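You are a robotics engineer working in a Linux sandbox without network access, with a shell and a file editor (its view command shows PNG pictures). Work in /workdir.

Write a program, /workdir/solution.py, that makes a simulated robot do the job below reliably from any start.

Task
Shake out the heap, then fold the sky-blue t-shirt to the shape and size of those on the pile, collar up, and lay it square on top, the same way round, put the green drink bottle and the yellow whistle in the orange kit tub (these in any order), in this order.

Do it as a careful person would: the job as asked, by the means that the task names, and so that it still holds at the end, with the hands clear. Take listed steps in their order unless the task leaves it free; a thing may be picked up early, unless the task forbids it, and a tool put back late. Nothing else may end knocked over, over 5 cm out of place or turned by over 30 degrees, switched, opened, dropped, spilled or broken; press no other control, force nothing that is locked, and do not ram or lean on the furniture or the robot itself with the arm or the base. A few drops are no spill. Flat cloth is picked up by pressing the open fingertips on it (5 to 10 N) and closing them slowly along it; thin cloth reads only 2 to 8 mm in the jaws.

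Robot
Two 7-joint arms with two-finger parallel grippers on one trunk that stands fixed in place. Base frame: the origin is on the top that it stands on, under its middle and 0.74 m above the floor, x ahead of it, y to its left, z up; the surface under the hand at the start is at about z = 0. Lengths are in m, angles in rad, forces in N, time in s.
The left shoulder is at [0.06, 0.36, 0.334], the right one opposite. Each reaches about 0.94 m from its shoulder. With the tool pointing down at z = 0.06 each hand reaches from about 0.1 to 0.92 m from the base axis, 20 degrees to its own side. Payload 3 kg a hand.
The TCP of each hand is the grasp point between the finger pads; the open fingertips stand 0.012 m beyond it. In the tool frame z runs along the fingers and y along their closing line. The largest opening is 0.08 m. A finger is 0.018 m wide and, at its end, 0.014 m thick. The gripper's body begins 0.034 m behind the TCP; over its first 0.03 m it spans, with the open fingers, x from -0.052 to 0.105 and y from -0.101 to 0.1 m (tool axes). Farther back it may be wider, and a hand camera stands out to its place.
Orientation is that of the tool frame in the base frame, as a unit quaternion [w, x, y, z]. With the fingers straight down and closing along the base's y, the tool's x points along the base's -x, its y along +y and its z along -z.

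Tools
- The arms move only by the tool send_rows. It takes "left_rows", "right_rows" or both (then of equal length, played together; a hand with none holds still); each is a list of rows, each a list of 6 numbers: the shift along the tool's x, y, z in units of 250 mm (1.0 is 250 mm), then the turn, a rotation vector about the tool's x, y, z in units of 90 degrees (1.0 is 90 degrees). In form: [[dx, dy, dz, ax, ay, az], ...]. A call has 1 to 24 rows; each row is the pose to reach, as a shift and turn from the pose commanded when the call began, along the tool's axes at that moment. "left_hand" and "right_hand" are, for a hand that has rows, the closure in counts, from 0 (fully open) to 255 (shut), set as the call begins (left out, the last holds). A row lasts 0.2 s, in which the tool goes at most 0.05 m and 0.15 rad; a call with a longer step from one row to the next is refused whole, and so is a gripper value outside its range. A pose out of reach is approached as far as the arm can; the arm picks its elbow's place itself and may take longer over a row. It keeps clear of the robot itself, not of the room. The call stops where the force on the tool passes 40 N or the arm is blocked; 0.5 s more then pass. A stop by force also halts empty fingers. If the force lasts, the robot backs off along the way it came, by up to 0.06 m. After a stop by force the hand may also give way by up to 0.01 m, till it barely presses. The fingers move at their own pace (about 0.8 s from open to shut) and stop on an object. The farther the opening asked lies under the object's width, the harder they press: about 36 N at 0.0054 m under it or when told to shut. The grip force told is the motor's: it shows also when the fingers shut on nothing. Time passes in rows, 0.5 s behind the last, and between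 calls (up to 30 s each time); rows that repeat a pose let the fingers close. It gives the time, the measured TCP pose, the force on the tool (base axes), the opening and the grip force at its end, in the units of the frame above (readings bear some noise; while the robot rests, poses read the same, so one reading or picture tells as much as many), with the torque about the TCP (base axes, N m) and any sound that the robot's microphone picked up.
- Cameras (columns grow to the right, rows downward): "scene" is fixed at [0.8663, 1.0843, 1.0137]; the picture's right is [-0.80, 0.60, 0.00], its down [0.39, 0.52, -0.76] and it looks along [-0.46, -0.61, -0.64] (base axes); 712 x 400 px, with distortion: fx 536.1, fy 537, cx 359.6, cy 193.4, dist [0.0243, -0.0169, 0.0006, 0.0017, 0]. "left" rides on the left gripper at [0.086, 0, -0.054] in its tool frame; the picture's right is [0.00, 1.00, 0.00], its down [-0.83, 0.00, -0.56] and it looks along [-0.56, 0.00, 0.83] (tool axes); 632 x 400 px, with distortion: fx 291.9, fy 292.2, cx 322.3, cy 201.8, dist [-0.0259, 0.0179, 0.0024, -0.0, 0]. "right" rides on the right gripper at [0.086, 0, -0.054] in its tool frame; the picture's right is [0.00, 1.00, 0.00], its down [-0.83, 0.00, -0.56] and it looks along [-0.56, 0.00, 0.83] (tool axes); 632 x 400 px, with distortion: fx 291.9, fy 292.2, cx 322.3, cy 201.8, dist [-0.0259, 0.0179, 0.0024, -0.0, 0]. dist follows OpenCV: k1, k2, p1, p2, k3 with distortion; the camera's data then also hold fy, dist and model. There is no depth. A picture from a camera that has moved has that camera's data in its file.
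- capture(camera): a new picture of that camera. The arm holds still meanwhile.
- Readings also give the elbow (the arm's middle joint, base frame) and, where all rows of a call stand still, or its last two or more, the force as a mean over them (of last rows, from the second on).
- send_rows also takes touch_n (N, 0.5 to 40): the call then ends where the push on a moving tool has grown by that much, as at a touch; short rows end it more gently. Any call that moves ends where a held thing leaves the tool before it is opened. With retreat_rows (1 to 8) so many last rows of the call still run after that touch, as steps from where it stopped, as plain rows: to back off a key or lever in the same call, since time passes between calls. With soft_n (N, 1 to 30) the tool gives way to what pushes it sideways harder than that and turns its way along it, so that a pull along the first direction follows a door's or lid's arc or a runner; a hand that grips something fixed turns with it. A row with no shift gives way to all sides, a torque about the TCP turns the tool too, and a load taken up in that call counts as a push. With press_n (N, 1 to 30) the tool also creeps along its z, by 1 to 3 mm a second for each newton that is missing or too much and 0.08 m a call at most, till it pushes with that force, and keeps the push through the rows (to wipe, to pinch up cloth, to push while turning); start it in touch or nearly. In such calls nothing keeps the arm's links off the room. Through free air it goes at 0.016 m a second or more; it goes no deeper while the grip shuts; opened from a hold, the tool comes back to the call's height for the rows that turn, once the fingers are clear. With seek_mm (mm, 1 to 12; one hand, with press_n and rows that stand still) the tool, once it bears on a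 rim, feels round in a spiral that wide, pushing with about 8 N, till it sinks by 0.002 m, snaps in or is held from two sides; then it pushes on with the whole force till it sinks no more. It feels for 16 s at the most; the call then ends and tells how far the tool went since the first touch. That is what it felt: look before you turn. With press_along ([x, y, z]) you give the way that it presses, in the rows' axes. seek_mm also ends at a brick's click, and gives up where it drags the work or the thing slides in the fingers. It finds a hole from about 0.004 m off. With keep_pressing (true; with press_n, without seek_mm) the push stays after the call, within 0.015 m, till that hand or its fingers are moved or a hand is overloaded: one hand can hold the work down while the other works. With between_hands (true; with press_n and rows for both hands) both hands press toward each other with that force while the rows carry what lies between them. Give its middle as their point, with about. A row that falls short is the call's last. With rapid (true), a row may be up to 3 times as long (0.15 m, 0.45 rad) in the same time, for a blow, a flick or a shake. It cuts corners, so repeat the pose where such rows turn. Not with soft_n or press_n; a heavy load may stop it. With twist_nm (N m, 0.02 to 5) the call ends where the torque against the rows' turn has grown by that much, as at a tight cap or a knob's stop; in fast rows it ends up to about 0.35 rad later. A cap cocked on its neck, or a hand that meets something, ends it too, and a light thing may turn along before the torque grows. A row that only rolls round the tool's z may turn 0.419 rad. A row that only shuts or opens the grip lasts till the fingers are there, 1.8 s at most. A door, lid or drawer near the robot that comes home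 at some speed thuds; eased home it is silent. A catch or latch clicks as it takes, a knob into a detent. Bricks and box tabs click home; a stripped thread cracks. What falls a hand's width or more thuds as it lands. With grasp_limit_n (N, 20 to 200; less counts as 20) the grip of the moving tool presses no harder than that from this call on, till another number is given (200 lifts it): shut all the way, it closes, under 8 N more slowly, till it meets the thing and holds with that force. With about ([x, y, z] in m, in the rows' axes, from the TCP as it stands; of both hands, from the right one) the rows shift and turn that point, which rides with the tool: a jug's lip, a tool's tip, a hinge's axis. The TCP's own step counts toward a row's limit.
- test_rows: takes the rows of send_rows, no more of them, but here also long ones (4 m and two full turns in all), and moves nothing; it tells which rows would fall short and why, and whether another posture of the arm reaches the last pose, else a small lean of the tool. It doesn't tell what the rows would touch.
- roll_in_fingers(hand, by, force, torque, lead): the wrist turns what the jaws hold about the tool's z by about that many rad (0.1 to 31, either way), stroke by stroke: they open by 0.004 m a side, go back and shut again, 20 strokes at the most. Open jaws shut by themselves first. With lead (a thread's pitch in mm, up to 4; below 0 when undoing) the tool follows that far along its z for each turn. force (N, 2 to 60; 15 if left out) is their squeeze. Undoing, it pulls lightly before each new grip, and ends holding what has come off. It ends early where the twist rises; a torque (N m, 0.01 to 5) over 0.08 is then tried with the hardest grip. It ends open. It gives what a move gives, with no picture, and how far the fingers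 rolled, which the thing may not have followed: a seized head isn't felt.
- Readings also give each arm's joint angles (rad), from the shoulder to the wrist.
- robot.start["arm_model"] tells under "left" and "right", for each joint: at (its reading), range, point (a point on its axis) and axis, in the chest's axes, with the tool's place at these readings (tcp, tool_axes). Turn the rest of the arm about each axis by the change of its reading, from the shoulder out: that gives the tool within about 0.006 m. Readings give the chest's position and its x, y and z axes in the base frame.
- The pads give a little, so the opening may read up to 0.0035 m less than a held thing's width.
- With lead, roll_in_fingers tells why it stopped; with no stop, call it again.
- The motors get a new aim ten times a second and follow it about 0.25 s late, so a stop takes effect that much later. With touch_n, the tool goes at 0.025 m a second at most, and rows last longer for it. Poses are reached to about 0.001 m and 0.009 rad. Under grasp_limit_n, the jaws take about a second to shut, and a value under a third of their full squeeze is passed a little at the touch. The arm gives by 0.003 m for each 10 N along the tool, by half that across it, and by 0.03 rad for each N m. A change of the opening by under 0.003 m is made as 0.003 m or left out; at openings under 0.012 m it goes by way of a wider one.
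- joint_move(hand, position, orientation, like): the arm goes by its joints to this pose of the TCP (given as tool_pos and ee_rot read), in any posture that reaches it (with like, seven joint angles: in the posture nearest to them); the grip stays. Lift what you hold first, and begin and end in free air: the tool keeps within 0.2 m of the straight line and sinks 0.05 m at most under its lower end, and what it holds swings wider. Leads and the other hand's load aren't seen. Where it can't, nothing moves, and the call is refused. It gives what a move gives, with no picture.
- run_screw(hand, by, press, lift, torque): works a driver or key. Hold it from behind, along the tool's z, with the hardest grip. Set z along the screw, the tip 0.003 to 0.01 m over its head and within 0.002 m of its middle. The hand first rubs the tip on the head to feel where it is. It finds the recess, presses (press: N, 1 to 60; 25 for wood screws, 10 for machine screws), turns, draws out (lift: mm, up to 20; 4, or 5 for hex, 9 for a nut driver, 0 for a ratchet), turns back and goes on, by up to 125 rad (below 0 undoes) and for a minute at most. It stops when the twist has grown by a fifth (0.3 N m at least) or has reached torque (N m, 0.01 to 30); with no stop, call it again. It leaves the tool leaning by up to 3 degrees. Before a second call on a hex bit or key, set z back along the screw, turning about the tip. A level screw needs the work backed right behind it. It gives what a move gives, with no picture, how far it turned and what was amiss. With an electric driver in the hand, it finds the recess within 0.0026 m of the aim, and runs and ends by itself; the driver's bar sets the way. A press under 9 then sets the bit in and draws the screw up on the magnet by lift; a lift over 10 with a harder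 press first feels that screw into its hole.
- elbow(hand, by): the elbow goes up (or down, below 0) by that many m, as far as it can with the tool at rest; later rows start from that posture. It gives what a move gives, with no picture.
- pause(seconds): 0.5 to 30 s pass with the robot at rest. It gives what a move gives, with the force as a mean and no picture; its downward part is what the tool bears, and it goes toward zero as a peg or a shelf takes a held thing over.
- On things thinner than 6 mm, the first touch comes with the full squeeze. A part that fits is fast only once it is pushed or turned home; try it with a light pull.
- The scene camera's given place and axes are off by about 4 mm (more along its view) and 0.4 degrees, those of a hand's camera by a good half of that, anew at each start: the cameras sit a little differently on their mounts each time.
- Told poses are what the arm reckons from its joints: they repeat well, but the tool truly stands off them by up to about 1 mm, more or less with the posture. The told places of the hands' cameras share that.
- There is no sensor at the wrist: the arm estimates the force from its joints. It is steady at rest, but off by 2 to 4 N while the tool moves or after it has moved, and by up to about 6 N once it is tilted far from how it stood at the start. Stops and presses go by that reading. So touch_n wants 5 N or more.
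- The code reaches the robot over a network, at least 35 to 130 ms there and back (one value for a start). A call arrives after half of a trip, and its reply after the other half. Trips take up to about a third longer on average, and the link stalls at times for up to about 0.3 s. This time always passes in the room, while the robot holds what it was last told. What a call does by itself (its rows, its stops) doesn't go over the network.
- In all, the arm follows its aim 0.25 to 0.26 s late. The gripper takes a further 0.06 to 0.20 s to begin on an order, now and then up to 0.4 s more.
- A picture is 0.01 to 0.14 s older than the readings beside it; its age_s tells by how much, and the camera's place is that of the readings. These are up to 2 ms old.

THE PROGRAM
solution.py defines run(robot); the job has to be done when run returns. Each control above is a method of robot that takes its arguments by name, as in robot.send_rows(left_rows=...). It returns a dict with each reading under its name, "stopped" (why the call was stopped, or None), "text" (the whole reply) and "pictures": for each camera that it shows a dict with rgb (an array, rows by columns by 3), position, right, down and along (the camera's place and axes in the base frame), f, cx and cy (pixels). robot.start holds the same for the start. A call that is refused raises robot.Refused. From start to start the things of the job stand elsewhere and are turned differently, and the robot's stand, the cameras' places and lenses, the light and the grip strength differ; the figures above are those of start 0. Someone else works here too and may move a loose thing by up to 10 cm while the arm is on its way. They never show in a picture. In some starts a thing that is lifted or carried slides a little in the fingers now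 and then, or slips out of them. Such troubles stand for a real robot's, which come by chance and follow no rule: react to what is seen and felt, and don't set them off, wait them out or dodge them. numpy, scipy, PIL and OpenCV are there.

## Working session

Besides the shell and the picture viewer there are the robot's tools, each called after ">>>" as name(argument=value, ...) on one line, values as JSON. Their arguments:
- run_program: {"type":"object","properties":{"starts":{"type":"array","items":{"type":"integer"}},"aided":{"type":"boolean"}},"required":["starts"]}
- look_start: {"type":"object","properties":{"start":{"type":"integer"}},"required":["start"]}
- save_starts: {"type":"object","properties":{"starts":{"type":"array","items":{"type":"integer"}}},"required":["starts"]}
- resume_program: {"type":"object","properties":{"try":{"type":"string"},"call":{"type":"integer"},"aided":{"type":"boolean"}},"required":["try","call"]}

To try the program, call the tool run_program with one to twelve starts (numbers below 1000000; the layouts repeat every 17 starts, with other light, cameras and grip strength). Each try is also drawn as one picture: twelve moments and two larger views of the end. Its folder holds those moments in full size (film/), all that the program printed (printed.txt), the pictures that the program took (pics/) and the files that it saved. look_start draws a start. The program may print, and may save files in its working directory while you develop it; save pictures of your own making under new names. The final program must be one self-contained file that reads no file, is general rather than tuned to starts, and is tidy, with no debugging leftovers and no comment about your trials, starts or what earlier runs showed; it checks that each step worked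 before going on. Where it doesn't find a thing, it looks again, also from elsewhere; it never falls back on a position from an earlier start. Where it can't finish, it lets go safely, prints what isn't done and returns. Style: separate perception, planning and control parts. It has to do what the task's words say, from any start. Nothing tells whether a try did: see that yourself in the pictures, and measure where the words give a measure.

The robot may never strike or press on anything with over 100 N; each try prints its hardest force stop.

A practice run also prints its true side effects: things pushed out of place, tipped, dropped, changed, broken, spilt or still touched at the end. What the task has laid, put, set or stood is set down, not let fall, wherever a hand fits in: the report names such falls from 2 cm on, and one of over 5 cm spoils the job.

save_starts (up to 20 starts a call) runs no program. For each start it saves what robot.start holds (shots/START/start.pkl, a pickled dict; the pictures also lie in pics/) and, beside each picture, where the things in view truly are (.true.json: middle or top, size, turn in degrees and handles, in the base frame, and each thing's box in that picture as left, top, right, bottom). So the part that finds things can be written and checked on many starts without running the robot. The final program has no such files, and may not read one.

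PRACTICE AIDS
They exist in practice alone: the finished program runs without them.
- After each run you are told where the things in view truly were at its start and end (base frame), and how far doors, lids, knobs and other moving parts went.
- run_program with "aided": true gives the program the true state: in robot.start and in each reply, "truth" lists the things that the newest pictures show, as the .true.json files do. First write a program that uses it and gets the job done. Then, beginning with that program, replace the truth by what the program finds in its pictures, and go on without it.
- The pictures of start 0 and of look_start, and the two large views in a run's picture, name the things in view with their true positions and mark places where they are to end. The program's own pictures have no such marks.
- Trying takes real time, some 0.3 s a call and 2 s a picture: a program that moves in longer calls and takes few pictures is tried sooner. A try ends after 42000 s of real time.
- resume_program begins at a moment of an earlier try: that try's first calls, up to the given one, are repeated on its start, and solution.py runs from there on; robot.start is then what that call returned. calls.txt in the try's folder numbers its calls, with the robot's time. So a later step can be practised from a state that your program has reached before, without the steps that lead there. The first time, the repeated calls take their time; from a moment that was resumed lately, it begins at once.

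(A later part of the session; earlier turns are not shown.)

```bash
cd /workdir; cat dev/src/6_job.py
```

```text
# =============================================================================
# The job
# =============================================================================

Kit = namedtuple("Kit", "name materials least_area find widths opening z_in_tub")
BOTTLE = Kit("bottle", ("green", "white"), 2e-4, find_bottle, (0.03, 0.062), FULL_GAP, TUB_RIM)
WHISTLE = Kit("whistle", ("yellow",), 1.5e-4, find_whistle, (0.008, 0.052), 0.046, 0.025)


class Eyes:
    """Looks for the things, from other places too if need be."""

    ASIDE = ((0, 0), (-0.04, 0.05), (0.04, -0.05))

    def __init__(self, arms):
        self.arms, self.table = arms, None

    def survey(self, shift=(0, 0)):
        cameras = {"left": (0.33, 0.36, 0.62), "right": (0.33, -0.30, 0.62)}
        self.arms.travel({hand: eye_waypoint(hand, np.add(cameras[hand], at(shift, 0))) for hand in HANDS}, FULL_GAP)
        self.table = TableMap([self.arms.picture(hand) for hand in HANDS])

    def _search(self, name, material, least_area, inspect, near=None):
        """Find a thing on the map, then inspect it from close by."""
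        for attempt, shift in enumerate(self.ASIDE * 2):
            if attempt:
                self.survey(shift)
            spot = self.table.spot(material, least_area) if near is None or attempt else near
            found = None if spot is None else inspect(spot + shift)
            if found is not None:
                return found
        raise Trouble(f"the {name} cannot be found")

    def pile(self, near=None):
        return self._search("pile", "white", 0.008, lambda spot: find_pile(self.arms.look(spot, 0.45), spot), near)

    def tub(self):
        return self._search("tub", "orange", 0.004, lambda spot: find_tub(self.arms.look(spot, 0.45), spot))

    def item(self, kit, near=None):
        return self._search(kit.name, kit.materials[0], kit.least_area,
                            lambda spot: kit.find(self.arms.look(spot, 0.42), spot), near)

    def shirt(self, near=None, height=0.66, z=0.003):
        def inspect(spot):
            shirt = find_shirt(self.arms.look(spot, height), spot, z)
            if shirt is not None and not shirt.whole:
                shirt = find_shirt(self.arms.look(shirt.centre, height + 0.06), shirt.centre, z)
            return shirt if shirt is not None and shirt.whole else None

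        return self._search("shirt", "shirt", 0.008, inspect, near)


class PileWork:
    """Pushes the pile's board within reach of both hands, and back to where it stood."""

    def __init__(self, arms, eyes):
        self.arms, self.eyes = arms, eyes
        self.box, self.steps = eyes.pile(), []

    def working_frame(self):
        return self.box.frame.shifted(*plan_pile_shift(self.eyes.table, self.box.frame))

    def bring(self):
        for _ in range(5):
            self.box = self.eyes.pile(self.box.frame.origin)
            shift = plan_pile_shift(self.eyes.table, self.box.frame)
            if not shift.any():
                return self.box
            self._push(shift * ([0, 1] if shift[1] else [1, 0]), self.steps.append)
        raise Trouble("the pile does not come within reach of both hands")

    def put_back(self):
        for _ in range(len(self.steps) + 2):
            if self.steps:
                self._push(-self.steps[-1], lambda step: self.steps.pop())
        if self.steps:
            raise Trouble("the pile's board cannot be pushed back")

    def _push(self, step, note):
        if self.arms.push(*plan_push(self.box.frame, step)):
            self.box = Box(self.box.frame.shifted(*step), self.box.size)
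            note(step)


class ShirtWork:
    """Shakes out, folds and stacks the shirt."""

    def __init__(self, arms, eyes, pile):
        self.arms, self.eyes, self.pile = arms, eyes, pile
        self.table = eyes.table
        self.way_round = pile.working_frame()
        self.site = plan_folding_site(self.table, self.way_round)
        self.shakes = 0

    def do(self):
        for _ in range(3):
            try:
                return self.stack(self.fold(*self.spread()))
            except Spoilt as spoilt:
                print("Spreading the shirt out again:", spoilt)
                self.eyes.survey()
        raise Trouble("the shirt does not come out neatly")

    # --- Spreading ---

    def spread(self):
        """Get the shirt to lie flat, back up, on the folding site."""
        near = None
        for _ in range(12):
            shirt = self.eyes.shirt(near, 0.66 if self.shakes else 0.45)
            corners, near = find_hem(shirt) if self.shakes else None, None
            if corners is not None:
                front_up = shows_print(shirt, hem_frame(corners))
                if not front_up:
                    frame = fit_flat_shirt(shirt, hem_frame(corners))
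                    if frame is not None and np.abs(frame.world(SHIRT_BODY) - self.site.world(SHIRT_BODY)).max() < 0.035:
                        return frame, shirt
                    near = self._lay_by_hem(corners)
                if near is None:
                    near = self._lay_by_side(shirt, corners, front_up)
            if near is None:
                near = self._shake_out(shirt)
        raise Trouble("the shirt does not come to lie flat")

    def _shake_out(self, shirt):
        """Shake the shirt out by two of its corners; returns where it then lies."""
        for corners in neighbouring_corners(shirt) * (self.shakes % 2) + [farthest_corners(shirt)]:
            points = shared(*(corner + 0.03 * inward for corner, inward in corners))
            if grasp_margin(self.table, points, ANY_TURN) > 0:
                break
        else:
            return self._drag(corners)
        site = plan_first_site(self.table, self.way_round)
        apart = min(pair_line(points)[2], 0.4), WIDEST_SPAN
        stages = plan_lay(self.table, points, ANY_TURN, SLEEVE_LAY, hands_across(site), site, apart, 0.03)
        if not self._pinch_both(stages[0], HEAP_GAP):
            return shirt.centre
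        self._hang_and_lay(*stages[1:])
        self.arms.let_go(HANDS)
        self.shakes += 1
        return site.world([0, 0.16])

    def _drag(self, corners):
        hand, way = plan_heap_drag(self.table, corners)
        held = self.arms.pinch({hand: way[0]}, HEAP_GAP) and self.arms.move({hand: way[1:]})
        self.arms.let_go([hand])
        return way[-4 if held else 0][:2]

    def _lay_by_hem(self, corners):
        """Lay the shirt on the folding site by its hem; returns where it then lies, or None if out of reach."""
        hem, hands = hem_frame(corners), hands_across(self.site)
        sides = dict(zip(hands, (-1, 1)))
        points = {hand: corner + CORNER_INSET * hem.along - sides[hand] * pinch_depth() * hem.across
                  for hand, corner in zip(hands, corners)}
        if grasp_margin(self.table, points, ABREAST) < -0.02:
            return None
        apart = max(pair_line(points)[2], 2 * HEM_HOLD - 0.012)
        stages = plan_lay(self.table, points, ABREAST, HEM_LAY, hands, self.site, (apart, apart), TIP + COMB_HEIGHT + LAYER)
        if not self._pinch_both(stages[0], PINCH_GAP, {hand: -side * hem.across for hand, side in sides.items()}):
            return hem.world([0, 0.2])
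        self._hang_and_lay(*stages[1:])
        self.arms.comb_off({hand: side * self.site.across for hand, side in sides.items()})
        return self.site.world([0, 0.2])

    def _lay_by_side(self, shirt, corners, front_up):
        """Turn the shirt over or round by one side; returns where it then lies, or None if out of reach."""
        hem = hem_frame(corners)
        plan = plan_side_lay(self.table, self.way_round, hem, front_up)
        if plan is None:
            return None
        side, hands, lay, site = plan
        corner, armpit = corners[(side + 1) // 2], hem.world(SIDE_LAYS[side].holds[1])
        points = dict(zip(hands, (corner + CORNER_INSET * hem.along - side * pinch_depth() * hem.across,
                                  shirt.nearest_inside(armpit, 0.015))))
        apart = pair_line(points)[2]
        stages = plan_lay(self.table, points, FACING + (np.pi,), lay, hands, site, (apart, apart), TIP + COMB_HEIGHT + LAYER)
        if not self._pinch_both(stages[0], PINCH_GAP, dict.fromkeys(hands, -side * hem.across)):
            return hem.world([0, 0.2])
        self._hang_and_lay(*stages[1:])
        self.arms.comb_off(dict.fromkeys(hands, site.world(lay.travel) - site.origin))
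        return site.world([0, 0.18])

    def _pinch_both(self, ways, *how):
        """Both hands take cloth where their ways begin, or neither does."""
        if self.arms.pinch({hand: way[0] for hand, way in ways.items()}, *how):
            return True
        self.arms.let_go(HANDS)
        return False

    def _hang_and_lay(self, lift, stretch, lay):
        """Lift the held shirt, draw it taut, shake it and lay it; what has slipped is trailed down too."""
        arms = self.arms
        lifted = arms.move(lift, FAST) and arms.holds(HANDS)
        if lifted and norm(stretch["left"][0] - lift["left"][-1]) > 0.005:
            arms.move(stretch, 0.025, touch_n=6)
            lay = narrowed(lay, norm(arms.place["left"][:2] - arms.place["right"][:2]) - 0.018)
        else:
            lay = narrowed(lay, norm(lift["left"][-1][:2] - lift["right"][-1][:2]))
        if not (lifted and arms.move(lay, [FAST] * 5 + [LAY_SPEED, STEADY])):
            if not arms.move({hand: way[-2:] for hand, way in lay.items()}):
                arms.set_down(HANDS)

    # --- Folding ---

    def fold(self, frame, shirt):
        """Fold both sides in and the collar end over the hem; returns the folded shirt's box."""
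        width = self.pile.box.size[0]
        for side in (1, -1):
            crease = width / 2 - SIDE_BEND
            ways = plan_side_fold(self.table, frame, side, side_points(self.table, shirt, frame, side), crease)
            self._turn_over(ways, PINCH_GAP, -side * frame.across, LIGHT_GIVE)
            self.arms.comb_off(dict.fromkeys(HANDS, -side * frame.across))
            shirt = self.eyes.shirt(frame.world([0, 0.2]), z=0.005)
            frame = fit_folded_side(shirt, frame, side * (crease + 0.002))
            if frame is None or np.percentile(side * frame.local(shirt.points)[:, 0], 99.8) > crease + 0.025:
                raise Spoilt("a side is not folded in")
        strip = bounding_box(shirt, frame.angle)
        crease = strip.size[1] / 2 - CROSS_CREASE
        self._turn_over(plan_cross_fold(strip.frame, end_points(shirt, strip), crease), THICK_GAP, -strip.frame.along, FIRM_GIVE)
        self.arms.let_go(HANDS)
        return strip.frame.shifted(0, crease - CROSS_CREASE / 2)

    def _turn_over(self, ways, gap, direction, give):
        if not any(self._pinch_both(ways, gap, dict.fromkeys(ways, direction), give) for _ in range(2)):
            raise Spoilt("an edge does not come into the fingers")
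        if not self.arms.move({hand: way[1:] for hand, way in ways.items()}, FOLD_SPEED):
            self.arms.set_down(ways)
            raise Spoilt("an edge has slipped out of the fingers")

    # --- Stacking ---

    def stack(self, frame):
        """Hang the folded shirt by the corners of its fold and trail it down on the pile."""
        pile = self.pile.bring()
        shirt = self.eyes.shirt(frame.origin, 0.42, 0.008)
        package = bounding_box(shirt, frame.angle)
        if np.abs(package.size - [pile.size[0], CROSS_CREASE - 0.01]).max() > SIZE_TOLERANCE + 0.01:
            raise Spoilt("the folded shirt is not of the pile's size")
        ways = plan_carry(self.table, package.frame, np.array(end_points(shirt, package)), pile)
        inward = None if CARRY_INSIDE else dict.fromkeys(HANDS, -package.frame.along)
        if not self._pinch_both(ways, CARRY_GAP, inward, FIRM_GIVE):
            raise Spoilt("the fold does not come into the fingers")
        if not self.arms.move({hand: way[1:] for hand, way in ways.items()}, [0.15] + [STEADY] * 4 + [0.15, CARRY_SPEED, 0.08]):
            self.arms.set_down(HANDS)
        elif CARRY_COMB:
            self.arms.comb_off(dict.fromkeys(HANDS, pile.frame.along), CARRY_COMB)
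        else:
            self.arms.let_go(HANDS)
        return bounding_box(self.eyes.shirt(pile.frame.origin, 0.45, PILE_TOP + 0.005), pile.frame.angle)


class KitWork:
    """Clears the bottle out of the way, and packs the tub."""

    def __init__(self, arms, eyes):
        self.arms, self.eyes = arms, eyes

    def park_bottle(self):
        """Set the bottle aside, so that neither the hands nor the shirt can knock it over."""
        table, tub = self.eyes.table, self.eyes.tub()
        spots = [(table.spot(material, area), distance) for material, area, distance in
                 (("yellow", 1.5e-4, 0.18), ("white", 0.008, 0.6), ("shirt", 0.008, 0.4))]
        keep_off = [(tub.origin, 0.16)] + [(spot, distance) for spot, distance in spots if spot is not None]
        for _ in range(4):
            bottle = self.eyes.item(BOTTLE)
            place = plan_parking(table, bottle.frame.origin, tub.origin, keep_off)
            done = norm(bottle.frame.origin - place) < 0.05 or self._transfer(BOTTLE, bottle, tub, any_way_round(place), 0.0)
            self.eyes.survey()
            if done:
                return
        raise Trouble("the bottle cannot be moved out of the way")

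    def pack(self):
        self._put_in_tub(BOTTLE, self._put_in_tub(WHISTLE, None))

    def _put_in_tub(self, kit, whistle):
        """Returns where in the tub the thing is."""
        for _ in range(5):
            self.eyes.survey()
            tub = self.eyes.tub()
            item = self.eyes.item(kit)
            if np.all(np.abs(tub.local(item.frame.origin)) < TUB_SIZE / 2 - 0.005):
                return item.frame.origin
            done = self._transfer(kit, item, tub, tub_places(tub, item, whistle), TUB_FLOOR)
            if done is None:
                self._transfer(kit, item, tub, any_way_round(self.eyes.table.middle), 0.0)
            spot = spot_in_tub(self.arms.look(tub.origin, 0.45), tub, kit.z_in_tub, kit.materials) if done else None
            if spot is not None:
                return spot
        raise Trouble(f"the {kit.name} does not get into the tub")

    def _transfer(self, kit, item, tub, places, floor):
        """Take a thing to one of the places. True if it was held all the way, None if no hand can do it."""
        arms = self.arms
        transfer = self._feasible(plan_transfers(self.eyes.table, tub, item, kit.opening, places))
        if transfer is None:
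            return None
        hand, (grasp, release) = transfer
        arms.travel({hand: grasp + [0, 0, 0.09, 0, 0]}, kit.opening)
        if not shows_at(arms.picture(hand), grasp[:2], item.z, kit.materials):
            return False
        arms.move({hand: [np.r_[grasp[:2], max(grasp[2] + 0.03, TUB_RIM + TIP + 0.006), grasp[3:]]]})
        if arms.feel_down(hand, *((item.z,) if kit is BOTTLE else (TIP - 0.002, 0.012))):
            arms.move({hand: [arms.shifted(hand, rise=0.003)]})
        arms.squeeze([hand], 0.0)
        width, grasp = arms.gap(hand), arms.place[hand]
        release[2] = floor + grasp[2]
        placed = self._holds(hand, kit) and self._carry(hand, release)
        if not placed and self._holds(hand, kit):
            self._carry(hand, grasp)
        arms.squeeze([hand], width + 0.009 if self._holds(hand, kit) else kit.opening, rows=4)
        arms.move({hand: [arms.shifted(hand, rise=0.07)]})
        return placed

    def _holds(self, hand, kit):
        return kit.widths[0] < self.arms.gap(hand) < kit.widths[1]

    def _carry(self, hand, goal):
        """Carry the held thing just over the tub's rim, and feel its way down. True if it got there."""
        arms = self.arms
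        over = goal + [0, 0, TUB_RIM, 0, 0]
        if not arms.move({hand: arms.route(hand, over, over[2] + 0.012)}):
            return False
        arms.feel_down(hand, goal[2] - 0.018)
        return arms.place[hand][2] < goal[2] + 0.024 and arms.gap(hand) > 0.005

    def _feasible(self, transfers):
        """The first of the transfers that the robot says it can make, trying the best few of each hand."""
        self.arms.travel({})
        tried = dict.fromkeys(HANDS, 0)
        up = [0, 0, 0.09, 0, 0]
        for hand, way in transfers:
            tried[hand] += 1
            if tried[hand] <= 8 and self.arms.can_follow(hand, [way[0] + up, way[0], way[0] + up, way[1] + up, way[1]]):
                return hand, way
        return None


def run(robot):
    arms = Arms(robot)
    eyes = Eyes(arms)
    kit = KitWork(arms, eyes)
    left_to_do = ["the shirt is not folded on the pile", "the bottle and the whistle are not both in the tub"]
    try:
        eyes.survey()
        kit.park_bottle()
        pile = PileWork(arms, eyes)
        ShirtWork(arms, eyes, pile).do()
        pile.put_back()
        left_to_do.pop(0)
        kit.pack()
        left_to_do.pop(0)
    except (Trouble, robot.Refused) as trouble:
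        print(f"Not done, since {trouble}: " + "; ".join(left_to_do))
        arms.set_down(HANDS)
    arms.travel({}, FULL_GAP, insist=False)
```

```bash
cd /workdir; cat dev/src/1_perception.py dev/src/2_map.py dev/src/3_kit.py
```

```text
# =============================================================================
# Perception
# =============================================================================

# Where the open fingers show in a hand camera (normalised image coordinates, right half).
FINGER_IN_VIEW = np.array([[0.31, 0.19], [0.66, 0.19], [1.2, 0.70], [1.2, 0.9], [0.45, 0.9], [0.31, 0.58]])

# Materials by log(R/G) and log(B/G), both relative to the table's colour.
MATERIALS = {
    "table": lambda r, b: (np.abs(r) < 0.09) & (np.abs(b) < 0.13) & (r + 0.6 * b < 0.095),
    "white": lambda r, b: (r + 0.6 * b > 0.11) & (r > 0) & (r < 0.2) & (b > 0.03) & (b < 0.32),
    "shirt": lambda r, b: (b - r > 0.36) & (r < -0.1) & (b > 0.1),
    "wood": lambda r, b: (r > 0.1) & (r < 0.47) & (b < 0.05) & (b > -0.45),
    "orange": lambda r, b: (r > 0.47) & (b < -0.22),
    "yellow": lambda r, b: (r > 0.02) & (r < 0.40) & (b < -0.52),
    "green": lambda r, b: (r < -0.3) & (b < -0.25),
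}


class View:
    """A picture of a hand camera, with the camera's model and its colour cast taken out."""

    def __init__(self, picture, cast=None):
        self.origin = np.array(picture["position"], float)
        u, _, vt = np.linalg.svd(np.array([picture[k] for k in ("right", "down", "along")], float))
        self.axes = u @ vt
        self.focal = np.array([picture["f"], picture.get("fy", picture["f"])])
        self.centre = np.array([picture["cx"], picture["cy"]])
        self.distortion = np.array(picture.get("dist", [0] * 5), float)
        self.rgb = cv2.GaussianBlur(np.asarray(picture["rgb"], np.float32), (0, 0), 0.8)
        clear = np.ones(self.rgb.shape[:2], np.uint8)
        for side in (-1, 1):
            cv2.fillPoly(clear, [np.int32(FINGER_IN_VIEW * [side, 1] * self.focal + self.centre)], 0)
        self.clear = clear
        self.cast = self._table_colour() if cast is None else cast

    def _table_colour(self):
        """The commonest colour of the surface in front of the robot, as log(R/G) and log(B/G)."""
        top = TopView(self, (0.40, self.origin[1] / 2), (0.24, 0.32), 0.0, 0.006, cast=np.zeros(2))
        colours = np.column_stack([top.red[top.seen], top.blue[top.seen]])
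        cast = np.median(colours, axis=0)
        for radius in (0.2, 0.08):
            cast = np.median(colours[np.linalg.norm(colours - cast, axis=1) < radius], axis=0)
        return cast

    def project(self, points):
        """Pixels of points; those behind the camera fall far outside the picture."""
        local = (np.asarray(points, float) - self.origin) @ self.axes.T
        x, y = (local[..., k] / np.maximum(local[..., 2], 1e-3) for k in (0, 1))
        k1, k2, p1, p2, k3 = self.distortion
        r2 = np.minimum(x * x + y * y, 2.5)
        gain = 1 + r2 * (k1 + r2 * (k2 + r2 * k3))
        bent = np.stack([x * gain + 2 * p1 * x * y + p2 * (r2 + 2 * x * x),
                         y * gain + p1 * (r2 + 2 * y * y) + 2 * p2 * x * y], -1)
        return np.where(local[..., 2:] > 0.01, bent * self.focal + self.centre, -1e4)

    def top(self, centre, half, z=0.0, cell=0.0015):
        return TopView(self, centre, (half, half), z, cell, self.cast)


class TopView:
    """A picture laid onto the level plane at height z; rows run along x, columns along y."""

    def __init__(self, view, centre, half, z, cell, cast):
        self.cell, self.z = cell, z
        self.corner = np.asarray(centre, float)[:2] - half
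        shape = np.round(2 * np.asarray(half) / cell).astype(int)
        self.xy = self.corner + cell * np.moveaxis(np.indices(shape), 0, -1)
        pixels = view.project(np.dstack([self.xy, np.full(shape, z)])).astype(np.float32)
        self.seen = cv2.remap(view.clear, pixels, None, cv2.INTER_NEAREST) > 0
        level = np.log(cv2.remap(view.rgb, pixels, None, cv2.INTER_LINEAR, borderMode=cv2.BORDER_REPLICATE) + 6)
        self.light = level[..., 1]
        self.red = level[..., 0] - self.light - cast[0]
        self.blue = level[..., 2] - self.light - cast[1]

    def mask(self, material):
        return MATERIALS[material](self.red, self.blue) & self.seen

    def blob(self, mask, least_area, bridge=0.0, smooth=0.003):
        """The mask's chief patch near the middle, with its holes filled; None if it is too small."""
        mask = mask.astype(np.uint8)
        for operation, size in ((cv2.MORPH_OPEN, smooth), (cv2.MORPH_CLOSE, bridge)):
            width = 2 * int(size / self.cell / 2) + 1
            mask = cv2.morphologyEx(mask, operation, cv2.getStructuringElement(cv2.MORPH_ELLIPSE, (width, width)))
        labels, count = ndimage.label(mask)
        if count == 0:
            return None
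        weight = 1 / (1 + (np.linalg.norm(self.xy - self.xy.mean((0, 1)), axis=-1) / 0.1) ** 4)
        patch = ndimage.binary_fill_holes(labels == 1 + np.argmax(np.bincount(labels.ravel(), weight.ravel())[1:]))
        return Blob(self, patch) if patch.sum() * self.cell ** 2 >= least_area else None


class Blob:
    """A patch of a top view, with its outline running counter-clockwise."""

    SPACING = 0.002

    def __init__(self, top, patch):
        self.top, self.patch = top, patch
        self.points = top.xy[patch]
        self.area = len(self.points) * top.cell ** 2
        self.centre = self.points.mean(0)
        contours, _ = cv2.findContours(patch.astype(np.uint8), cv2.RETR_EXTERNAL, cv2.CHAIN_APPROX_NONE)
        edge = top.corner + top.cell * max(contours, key=len)[:, 0, ::-1].astype(float)
        if cv2.contourArea(np.float32(edge), oriented=True) < 0:
            edge = edge[::-1]
        self.outline = along_polygon(ndimage.gaussian_filter1d(edge, 1.0, axis=0, mode="wrap"), self.SPACING)
        self.whole = not (patch & ~ndimage.binary_erosion(top.seen, iterations=2)).any()

    def covers(self, points):
        cells = np.round((np.atleast_2d(points) - self.top.corner) / self.top.cell).astype(int)
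        inside = ((cells >= 0) & (cells < self.patch.shape)).all(1)
        return inside & self.patch[tuple(np.where(inside[:, None], cells, 0).T)]

    def extreme(self, direction, near, radius):
        """The outline's outermost point in a direction, among those near a place."""
        distance = np.linalg.norm(self.outline - near, axis=1)
        close = self.outline[distance <= max(radius, distance.min())]
        return close[np.argmax(close @ direction)]

    def nearest_inside(self, point, depth):
        """The point nearest to a place, among those that lie at least that far inside the outline."""
        inner = self.top.xy[ndimage.distance_transform_edt(self.patch) * self.top.cell >= depth]
        return inner[np.argmin(np.linalg.norm(inner - point, axis=1))]

    def corners(self, arm=0.02, least_turn=0.6):
        """Convex corners of the outline: (index, turn, inward direction)."""
        n = int(arm / self.SPACING)
        back, ahead = (np.roll(self.outline, k, 0) - self.outline for k in (n, -n))
        turn = wrap(np.arctan2(ahead[:, 1], ahead[:, 0]) - np.arctan2(-back[:, 1], -back[:, 0]))
        peaks = (turn > least_turn) & (turn == ndimage.maximum_filter1d(turn, 2 * n + 1, mode="wrap"))
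        return [(i, turn[i], unit(unit(back[i]) + unit(ahead[i]))) for i in np.flatnonzero(peaks)]


Box = namedtuple("Box", "frame size")       # of a folded shirt: `along` points from the collar to the fold


def fit_outline(blob, polygon, guesses):
    """The frame that lays a polygon best onto a blob's outline, and the mean misfit."""
    model = along_polygon(polygon, 0.006)
    tree = cKDTree(blob.outline)

    def misfit(q):
        return tree.query(Frame(q[:2], q[2]).world(model))[0]

    fits = [least_squares(misfit, np.r_[g.origin, g.angle], loss="soft_l1", f_scale=0.004,
                          x_scale=[1, 1, 5], diff_step=1e-3, max_nfev=25) for g in guesses]
    best = min(fits, key=lambda f: f.cost)
    return Frame(best.x[:2], wrap(best.x[2])), float(np.mean(misfit(best.x)))


def fit_box(blob, angle):
    """The rectangle whose sides follow a blob's edges: its frame (at the middle) and its size."""
    for band in (0.03, 0.012, 0.008):
        local = Frame(blob.centre, angle).local(blob.outline)
        low, high = np.percentile(local, [12, 88], axis=0)
        slopes, weights, edges = [], [], np.array([low, high])
        for k in (0, 1):
            inner = np.abs(local[:, 1 - k] - (low + high)[1 - k] / 2) < 0.42 * (high - low)[1 - k]
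            for end in (0, 1):
                side = local[inner & (np.abs(local[:, k] - edges[end, k]) < band)]
                if len(side) > 10:
                    edges[end, k] = np.median(side[:, k])
                    slopes.append(np.polyfit(side[:, 1 - k], side[:, k], 1)[0] * (2 * k - 1))
                    weights.append(len(side) ** 2)
        middle = Frame(blob.centre, angle).world(edges.mean(0))
        angle += np.average(slopes, weights=weights) if slopes else 0.0
    return Frame(middle, wrap(angle)), edges[1] - edges[0]


def bounding_box(blob, angle):
    """Like `fit_box`, but round the blob's outermost points."""
    frame, _ = fit_box(blob, angle)
    low, high = np.percentile(frame.local(blob.outline), [1.5, 98.5], axis=0)
    return Box(frame.shifted(*(low + high) / 2), high - low)


def edge_point(blob, frame, axis, sign, level):
    """The outermost point of a blob along a frame's axis, where the other coordinate is `level`."""
    local = frame.local(blob.points)
    off = np.abs(local[:, 1 - axis] - level)
    row = local[off < off.min() + 0.004]
    point = row.mean(0)
    point[axis] = sign * np.max(sign * row[:, axis])
    return frame.world(point)


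def long_axis(blob):
    (_, _), (w, h), degrees = cv2.minAreaRect(np.float32(blob.outline))
    return np.radians(degrees) + (0 if w > h else np.pi / 2)


# --- The shirt ---

def find_shirt(view, near, z=0.003):
    top = view.top(near, 0.42, z)
    return top.blob(top.mask("shirt"), 0.008, bridge=0.006)


def shows_print(shirt, hem):
    """Whether the foot of the white number, which is on the front, shows at its place above the hem."""
    top = shirt.top
    across, along = np.moveaxis(hem.local(top.xy), -1, 0)
    zone = (np.abs(across) < 0.05) & (along > 0.16) & (along < 0.243)
    pale = zone & ~top.mask("shirt") & ~top.mask("table") & (top.light > np.median(top.light[shirt.patch]) + 0.1)
    return ndimage.binary_opening(pale, iterations=2).sum() * top.cell ** 2 > 1.5e-4


def farthest_corners(shirt):
    """The two sharp corners that lie farthest apart, each as (point, inward direction)."""
    corners = shirt.corners(0.014, 0.3)

    def merit(pair):
        (i, turn_i, _), (j, turn_j, _) = pair
        return norm(shirt.outline[i] - shirt.outline[j]) + 0.025 * (min(turn_i, 1.3) + min(turn_j, 1.3))

    pair = max(((a, b) for k, a in enumerate(corners) for b in corners[:k]), key=merit)
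    return [(shirt.outline[i], inward) for i, _, inward in pair]


def neighbouring_corners(shirt):
    """Two pairs of corners: each of the farthest two, with the corner that stands out most beside them."""
    ends = farthest_corners(shirt)
    line = Frame(ends[0][0], bearing(ends[1][0] - ends[0][0]))
    i, _, inward = max(shirt.corners(0.014, 0.3), key=lambda corner: abs(line.local(shirt.outline[corner[0]])[0]))
    ends.sort(key=lambda end: -norm(end[0] - shirt.outline[i]))
    return [[end, (shirt.outline[i], inward)] for end in ends]


def find_hem(shirt):
    """A straight edge as long as the hem with cloth behind it: its two corners, or None."""
    outline, count = shirt.outline, len(shirt.outline)
    corners = {i for arm in (0.03, 0.05) for i, _, _ in shirt.corners(arm, 0.65)}
    best, best_merit = None, 0.0
    for i in corners:
        for j in corners:
            length = norm(outline[j] - outline[i])
            if not 0.27 < length < 0.36:
                continue
            edge = Frame((outline[i] + outline[j]) / 2, bearing(outline[j] - outline[i]) + np.pi / 2)
            bulge = np.abs(edge.local(outline[np.arange(i, i + (j - i) % count) % count])[:, 1]).max()
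            if bulge > 0.035:
                continue
            across, along = np.meshgrid(np.linspace(-0.13, 0.13, 9), np.linspace(0.04, 0.2, 7))
            filled = shirt.covers(edge.world(np.column_stack([across.ravel(), along.ravel()]))).mean()
            beside = shirt.covers(edge.world([[s * 0.2, v] for s in (-1, 1) for v in (0.03, 0.07, 0.11, 0.15)]))
            merit = 2 * filled - 0.6 * beside.mean() - 4 * bulge - 4 * abs(length - 2 * HEM_HALF) - 1.45
            if merit > best_merit:
                best, best_merit = (edge, outline[i], outline[j]), merit
    if best is None:
        return None
    edge = best[0]
    return [shirt.extreme(sign * edge.across - edge.along, corner, 0.03) for sign, corner in zip((-1, 1), best[1:])]


def hem_frame(corners):
    return Frame((corners[0] + corners[1]) / 2, bearing(corners[1] - corners[0]) + np.pi / 2)


def fit_flat_shirt(shirt, hem):
    """The frame of a shirt that lies flat, with its origin on the hem; None if it is not flat."""
    frame, misfit = fit_outline(shirt, SHIRT_OUTLINE, [hem])
    body = along_polygon(np.vstack([SHIRT_BODY, SHIRT_BODY[::-1] * [-1, 1]]), 0.01)
    collar_out = frame.local(shirt.outline)[:, 1].max() - frame.local(hem.origin)[1] > SHIRT_LENGTH - 0.017
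    return frame if misfit < 0.012 and collar_out and shirt.covers(frame.world(body)).mean() > 0.95 else None


def fit_folded_side(shirt, frame, across):
    """The frame, shifted and turned so that the edge of the side folded in runs at `across`."""
    local = frame.local(shirt.outline)
    edge = local[(np.abs(local[:, 0] - across) < 0.045) & (local[:, 1] > 0.05) & (local[:, 1] < 0.36)]
    if len(edge) < 100:
        return None
    slope, offset = np.polyfit(edge[:, 1], edge[:, 0], 1)
    return Frame(frame.world([offset - across, 0]), frame.angle - slope)


def side_points(table, shirt, frame, side):
    """Where to take one side of the shirt: at its hem corner, and at the tip of its sleeve or as near as there is room."""
    corner = frame.local(shirt.extreme(side * frame.across - frame.along, frame.world([side * HEM_HALF, 0]), 0.06))
    tip = frame.local(shirt.extreme(side * frame.across + 0.2 * frame.along, frame.world([side * 0.2, 0.33]), 0.1))
    hem, sleeve = (edge_point(shirt, frame, 0, side, along) for along in (corner[1] + CORNER_INSET, tip[1] - CORNER_INSET))
    inward = sleeve - side * np.linspace(0, 0.04, 9)[:, None] * frame.across
    return hem, inward[np.argmax(np.minimum(table.room(table.finger_room, inward), 0.02))]


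def end_points(shirt, box):
    """Where two hands take the far end of a shirt whose sides are folded in."""
    return [edge_point(shirt, box.frame, 1, 1, side * max(box.size[0] / 2 - 0.017, NARROWEST)) for side in (-1, 1)]


# --- The pile ---

PILE_SHADE = np.array([0.006, 0.008])       # the rounded, shaded rim that does not show as white

def white_patch(top):
    """White cloth that lies on a wooden board."""
    bases = np.min([np.linalg.norm(top.xy - s, axis=-1) for s in SHOULDER.values()], axis=0) < 0.1
    pale = top.mask("white") & ~bases & (top.light > np.median(top.light[top.mask("table")]) - 0.1)
    return top.blob(pale, 0.012, bridge=0.008, smooth=0.009)


def find_pile(view, near):
    """The top shirt of the pile, if it is wholly in view."""
    blob = white_patch(view.top(near, 0.24, PILE_TOP - 0.012))
    if blob is None or not blob.whole:
        return None
    frame, size = bounding_box(blob, long_axis(blob))
    if not (0.15 < size[0] < 0.24 and 0.18 < size[1] < 0.29):
        return None
    # The neckline shows as a dark seam near one end.
    light = blob.top.light
    seams = np.maximum(cv2.GaussianBlur(light, (0, 0), 7) - cv2.GaussianBlur(light, (0, 0), 1.5), 0)
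    across, along = np.moveaxis(frame.local(blob.top.xy), -1, 0)
    middle = (np.abs(across) < 0.05) & ndimage.binary_erosion(blob.patch, iterations=4)
    darkness = [np.mean(seams[middle & (np.abs(along - end * (size[1] / 2 - 0.045)) < 0.035)] ** 2) for end in (-1, 1)]
    return Box(Frame(frame.origin, wrap(frame.angle + np.pi * (darkness[1] > darkness[0]))), size + PILE_SHADE)


# --- The table and what stands on it ---

class TableMap:
    """What covers each cell of the table, and how far each cell is from obstacles."""

    CELL = 0.005
    MIDDLE, HALF = np.array([0.35, 0.0]), np.array([0.6, 1.0])
    KINDS = ("unseen", "other", "table", "shirt", "wood", "white", "orange", "yellow", "green")

    def __init__(self, views):
        tops = [TopView(v, self.MIDDLE, self.HALF, 0.0, self.CELL, v.cast) for v in views]
        self.xy = tops[0].xy
        self.kind = np.zeros(self.xy.shape[:2], int)
        nearest = np.full(self.kind.shape, np.inf)
        for view, top in zip(views, tops):
            slant = np.where(top.seen, np.linalg.norm(self.xy - view.origin[:2], axis=-1), np.inf)
            kind = np.ones_like(self.kind)
            for number, name in enumerate(self.KINDS[2:], 2):
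                kind[top.mask(name)] = number
            self.kind = np.where(slant < nearest, kind, self.kind)
            nearest = np.minimum(nearest, slant)

        surface = self.patch(self.of("table"), 0.1)
        if surface is None:
            raise Trouble("the table top is not in view")
        self.low, self.high = self.xy[surface].min(0), self.xy[surface].max(0)
        self.low[0] = min(self.low[0], 0.0)
        self.middle = np.array([0.43, np.clip((self.low[1] + self.high[1]) / 2, -0.06, 0.06)])
        self.on_table = ((self.xy >= self.low) & (self.xy <= self.high)).all(-1)
        self.robot = np.min([np.linalg.norm(self.xy - s, axis=-1) - 0.1 for s in SHOULDER.values()]
                            + [np.linalg.norm(self.xy, axis=-1) - 0.06], axis=0) < 0

        # Whatever stands beside the table may be tall.
        beside = (self.xy[..., 1] < self.low[1] - 0.05) | (self.xy[..., 1] > self.high[1] + 0.05)
        things = self.on_table & ndimage.binary_opening(~self.of("unseen", "table", "shirt"), iterations=2)
        # The hand's body just clears the pile's rounded edge.
        raised = self.on_table & (ndimage.binary_dilation(ndimage.binary_opening(self.of("orange", "green")))
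                                  | ndimage.binary_erosion(self.of("white"), iterations=3))
        self.cloth_room = self._distance(things | self.robot | ~self.on_table)
        self.finger_room = self._distance(things | self.robot | beside)
        self.hand_room = self._distance(raised | self.robot | beside)

    def _distance(self, blocked):
        return (ndimage.distance_transform_edt(~blocked) - ndimage.distance_transform_edt(blocked)) * self.CELL

    def with_pile(self, frame):
        """A copy of the map with the pile standing in that frame as well."""
        board = (np.abs(frame.local(self.xy)) < PILE_BOARD / 2).all(-1)
        later, distance = copy(self), self._distance(board)
        later.cloth_room = np.minimum(self.cloth_room, distance)
        later.hand_room = np.minimum(self.hand_room, distance + 0.01)
        return later

    def of(self, *names):
        return np.isin(self.kind, [self.KINDS.index(name) for name in names])

    def patch(self, mask, least_area):
        labels, count = ndimage.label(ndimage.binary_opening(mask))
        sizes = np.bincount(labels.ravel())[1:] * self.CELL ** 2
        return labels == 1 + np.argmax(sizes) if count and sizes.max() >= least_area else None

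    def spot(self, material, least_area):
        """Roughly where a thing of that material is, or None."""
        patch = self.patch(self.of(material) & self.on_table & ~self.robot, least_area)
        return None if patch is None else self.xy[patch].mean(0)

    def room(self, field, points):
        cells = np.round((np.asarray(points)[..., :2] - self.xy[0, 0]) / self.CELL).astype(int)
        return field[np.clip(cells[..., 0], 0, field.shape[0] - 1), np.clip(cells[..., 1], 0, field.shape[1] - 1)]

    def hand_clearance(self, points, yaw):
        """How far the body of a hand at table level stays from all that stands higher than it."""
        heading, closing = toward(yaw), toward(yaw + np.pi / 2)
        return np.min([self.room(self.hand_room, points + a * heading + b * closing) - radius
                       for a, b, radius in HAND_BODY], axis=0)


# --- The kit ---

# `frame` has its origin where the thing is grasped, at height z, and `along` toward cap or mouthpiece.
# `round` tells that it is round there, seen from above.
Item = namedtuple("Item", "frame z round")
RING = toward(np.linspace(0, 2 * np.pi, 24, endpoint=False)).T


def fit_solid(view, blob, solid, guesses):
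    """The frame in which a solid (points: across, along, z) shows the blob's hull, and the misfit."""
    seen = (blob.outline @ RING.T).max(0)
    scale = ((view.origin[2] - blob.top.z) / (view.origin[2] - solid[:, 2]))[:, None]

    def misfit(q):
        shown = view.origin[:2] + scale * (Frame(q[:2], q[2]).world(solid[:, :2]) - view.origin[:2])
        return (shown @ RING.T).max(0) - seen

    best = min((least_squares(misfit, np.r_[blob.centre, angle], loss="soft_l1", f_scale=0.002, x_scale=[1, 1, 10])
                for angle in guesses), key=lambda fit: fit.cost)
    return Frame(best.x[:2], wrap(best.x[2])), float(np.mean(np.abs(best.fun)))


def find_tub(view, near):
    """The tub's frame; `along` runs its long way."""
    top = view.top(near, 0.24, TUB_RIM)
    blob = top.blob(top.mask("orange"), 0.008, bridge=0.012, smooth=0.004)
    if blob is None or not blob.whole:
        return None
    corners = centred_rectangle(TUB_SIZE - 0.024)
    rim = (corners[:, None] + 0.012 * RING).reshape(-1, 2)
    solid = np.array([at(p, z) for p in rim for z in (TUB_FLOOR, TUB_RIM)])
    frame, misfit = fit_solid(view, blob, solid, [long_axis(blob)])
    return frame if misfit < 0.005 else None


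def support_under(view, point):
    """The height of what a standing thing stands on: the table or a board."""
    top = view.top(point, 0.045, BOARD_TOP)
    return BOARD_TOP if top.mask("wood").sum() > 0.35 * top.mask("table").sum() else 0.0


def find_bottle(view, near):
    top = view.top(near, 0.24, 0.05)
    green = top.mask("green")
    close = ndimage.distance_transform_edt(~ndimage.binary_opening(green)) * top.cell < 0.06
    blob = top.blob(green | (top.mask("white") & close), 0.002, bridge=0.008, smooth=0.005)
    if blob is None or not blob.whole or (green & blob.patch).sum() * top.cell ** 2 < 1e-4:
        return None
    rings = np.array([[*(radius * spoke), height] for height, radius in BOTTLE_PROFILE for spoke in RING])
    upright, upright_misfit = fit_solid(view, blob, rings + [0, 0, BOARD_TOP / 2], [0.0])
    lying, lying_misfit = fit_solid(view, blob, rings[:, [0, 2, 1]] + [0, -BOTTLE_MIDDLE, BOTTLE_RADIUS],
                                    long_axis(blob) + np.array([0, np.pi]))
    if min(upright_misfit, lying_misfit) > 0.008:
        return None
    if upright_misfit < lying_misfit:
        return Item(Frame(upright.origin, 0.0), support_under(view, upright.origin) + BOTTLE_CAP, True)
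    return Item(lying, BOTTLE_RADIUS, False)


def find_whistle(view, near):
    top = view.top(near, 0.22, 0.016, 0.001)
    blob = top.blob(top.mask("yellow"), 2.5e-4, bridge=0.004, smooth=0.004)
    if blob is None or not blob.whole:
        return None
    depth = ndimage.distance_transform_edt(blob.patch)
    chamber = top.xy[depth > 0.85 * depth.max()].mean(0)
    axis = np.linalg.eigh(np.cov(blob.points.T))[1][:, 1]
    return Item(Frame(chamber, bearing(axis * np.sign(axis @ (blob.centre - chamber) + 1e-9))), 0.016, True)


def spot_in_tub(view, tub, z, materials):
    """Where a picture shows one of the materials inside the tub, at about that height; or None."""
    top = view.top(tub.origin, 0.11, z)
    inside = (np.abs(tub.local(top.xy)) < TUB_SIZE / 2 - 0.01).all(-1)
    shown = ndimage.binary_opening(inside & np.any([top.mask(material) for material in materials], axis=0), iterations=2)
    return top.xy[shown].mean(0) if shown.sum() * top.cell ** 2 > 2.5e-4 else None


def shows_at(view, point, z, materials):
    """Whether a picture shows one of the materials at a place."""
    top = view.top(point, 0.006, z, 0.001)
    return np.any([top.mask(material) for material in materials], axis=0).mean() > 0.5
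```

```bash
cd /workdir; cat dev/spy.py; cat runs/013_start1/solution.py; cat solution.py
```

```text
"""Practice harness: logs every call, with the true state when there is one."""
import sys,time,os,re,traceback,inspect,pickle
import numpy as np
np.set_printoptions(precision=3,suppress=True,linewidth=200)
def start_no(): return int(re.search(r'start(\d+)',os.getcwd()).group(1))
LIMIT=[None]
class Spy:
    def __init__(s,robot,limit=None):
        s.r=robot; s.start=robot.start; s.Refused=robot.Refused; s.n=0; s.t0=time.time(); s.truth={}; s.shown=None; s.limit=limit; s.hist=[]; s.calls=[('start',{},{k:v for k,v in robot.start.items() if k not in ('pictures','truth')})]
        s.see(robot.start)
    def see(s,r):
        for t in r.get('truth') or []: s.truth[t['name']]=t
    def __getattr__(s,name):
        f=getattr(s.r,name)
        def call(**kw):
            who='/'.join(fr.function for fr in inspect.stack(0)[1:6][::-1] if fr.function not in ('move','go','<lambda>','<listcomp>','inspect','_search','run','_over'))
            if LIMIT[0] and time.time()-s.t0>LIMIT[0]: raise TimeoutError('practice time limit')
            r=f(**kw); s.n+=1; s.see(r); s.calls.append((name,kw,{k:v for k,v in r.items() if k not in ('pictures','truth')})); pickle.dump(s.calls,open('calls.pkl','wb'))
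            if name=='capture': print(f'[{s.n}] capture {kw["camera"]} {who}')
            elif 'left_tool_pos' in r:
                hs=[h for h in ('left','right') if h+'_rows' in kw or kw.get('hand')==h]
                print(f"[{s.n}] {who} t={r['t']} real={time.time()-s.t0:.0f} "+' '.join(f"{h[0].upper()}={np.array(r[h+'_tool_pos'])} F={np.round(r[h+'_force']).astype(int)} g={r[h+'_finger_gap']} q={' '.join('%.1f'%v for v in r[h+'_joint angles'][:3])}" for h in hs)+(f" STOP={r['stopped']}" if r['stopped'] else '')+(' '+name if name!='send_rows' else ''))
                extra=[x for x in r['text'].split('\n') if x and not x.startswith(('left_','right_','chest','t:','left joints','right joints','taken'))]
                if extra and not r['stopped']: print('     ',[e[:200] for e in extra])
            else: print(f'[{s.n}] {name}',r['text'][:200])
            sh=s.truth.get('sky-blue t-shirt')
            if sh:
                line='h0 %s h1 %s s2 %s s3 %s n %s open %s top %s'%(*sh['own_corners'],sh.get('neck'),sh['lies_open'],sh['top_z'])
                if line!=s.shown and name!='capture': print('        ',line); s.shown=line
            if name=='capture': s.hist.append((s.n,dict(s.truth))); pickle.dump(s.hist,open('truth.pkl','wb'))
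            return r
        return call
def logged(f):
    def run(robot):
        out=sys.stdout; sys.stdout=open('log.txt','w',buffering=1)
        try: f(Spy(robot)); msg='ok'
        except Exception: traceback.print_exc(file=sys.stdout); msg=traceback.format_exc()[-200:]
        sys.stdout=out; print(msg)
    return run
def tell(obj,name,fmt=lambda r:r):
    f=getattr(obj,name)
    def g(*a,**k):
        r=f(*a,**k); print('  >>',name,None if r is None else fmt(r)); return r
    setattr(obj,name,g)
import sys; sys.path.insert(0,'/workdir/dev')
from spy import *
import main as M
V={0:{},15:dict(CARRY_COMB=0),4:dict(CARRY_ACROSS=1.0),9:dict(CARRY_COMB=0,CARRY_END_Z=.035),10:dict(CARRY_LEAD=.05),11:dict(CARRY_ACROSS=1.0,CARRY_COMB=0),
   1:{},2:dict(CARRY_COMB=0),3:dict(CARRY_ACROSS=1.0),5:dict(CARRY_GAP=.055,COMB_LENGTH=.025),6:dict(CARRY_SPEED=.22,LAY_LEAD=.06),7:dict(CARRY_GAP=.03,CARRY_COMB=.02,LAY_LEAD=.0)}
@logged
def run(robot):
    LIMIT[0]=5400
    for k,v in V[start_no()].items(): setattr(M,k,v)
    M.SIZE_TOLERANCE=0.07; M.NUDGES=0
    arms=M.Arms(robot); eyes=M.Eyes(arms); kit=M.KitWork(arms,eyes)
    for n in ('item','pile'): tell(eyes,n)
    for n in ('plan_folding_site','plan_first_site','find_hem','fit_flat_shirt','fit_folded_side','shows_print','side_points','bounding_box','farthest_corners'): tell(M,n)
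    tell(arms,'pinch')
    eyes.survey(); kit.park_bottle()
    W=M.ShirtWork(arms,eyes,eyes.pile())
    try:
        p=W.stack(W.fold(*W.spread()))
        print('CARRIED',W.pile.frame.local(p.frame.origin),np.degrees(M.wrap(p.frame.angle-W.pile.frame.angle)),p.size)
    except (M.Trouble,M.Spoilt) as e: print('TROUBLE',e); arms.set_down(M.HANDS)
    kit.pack()
    arms.travel({}, 0.08)
import sys; sys.path.insert(0,'/workdir/dev')
from spy import *
import main as M, stub
@logged
def run(robot):
    LIMIT[0]=1500
    arms=M.Arms(robot); eyes=M.Eyes(arms); kit=M.KitWork(arms,eyes)
    eyes.survey(); kit.park_bottle()
    P=M.PileWork(arms,eyes); W=M.ShirtWork(arms,eyes,P)
    stub.rehearse(M,eyes); move=arms.move; clip=[True]; push=arms.push
    def mv(ways,*a,**k):
        if clip[0]:
            ways={h:np.array(w,float) for h,w in ways.items()}
            for w in ways.values(): w[:,2]=np.maximum(w[:,2],0.09)
            if 'touch_n' in k: k.pop('touch_n'); a=(0.2,)
        return move(ways,*a,**k)
    def ph(*a):
        clip[0]=False; r=push(*a); clip[0]=True; print('  pushed',r); return r
    def pinch(grips,gap,*a):
        arms.hover(grips,gap); arms.move({h:[w] for h,w in grips.items()}); return True
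    arms.move=mv; arms.push=ph; arms.holds=lambda h:True; arms.pinch=pinch
    W.do(); P.put_back(); clip[0]=False; del arms.holds
    arms.travel({}, 0.08)
    if start_no() in (0,15,6): kit.pack(); arms.travel({}, 0.08)
```

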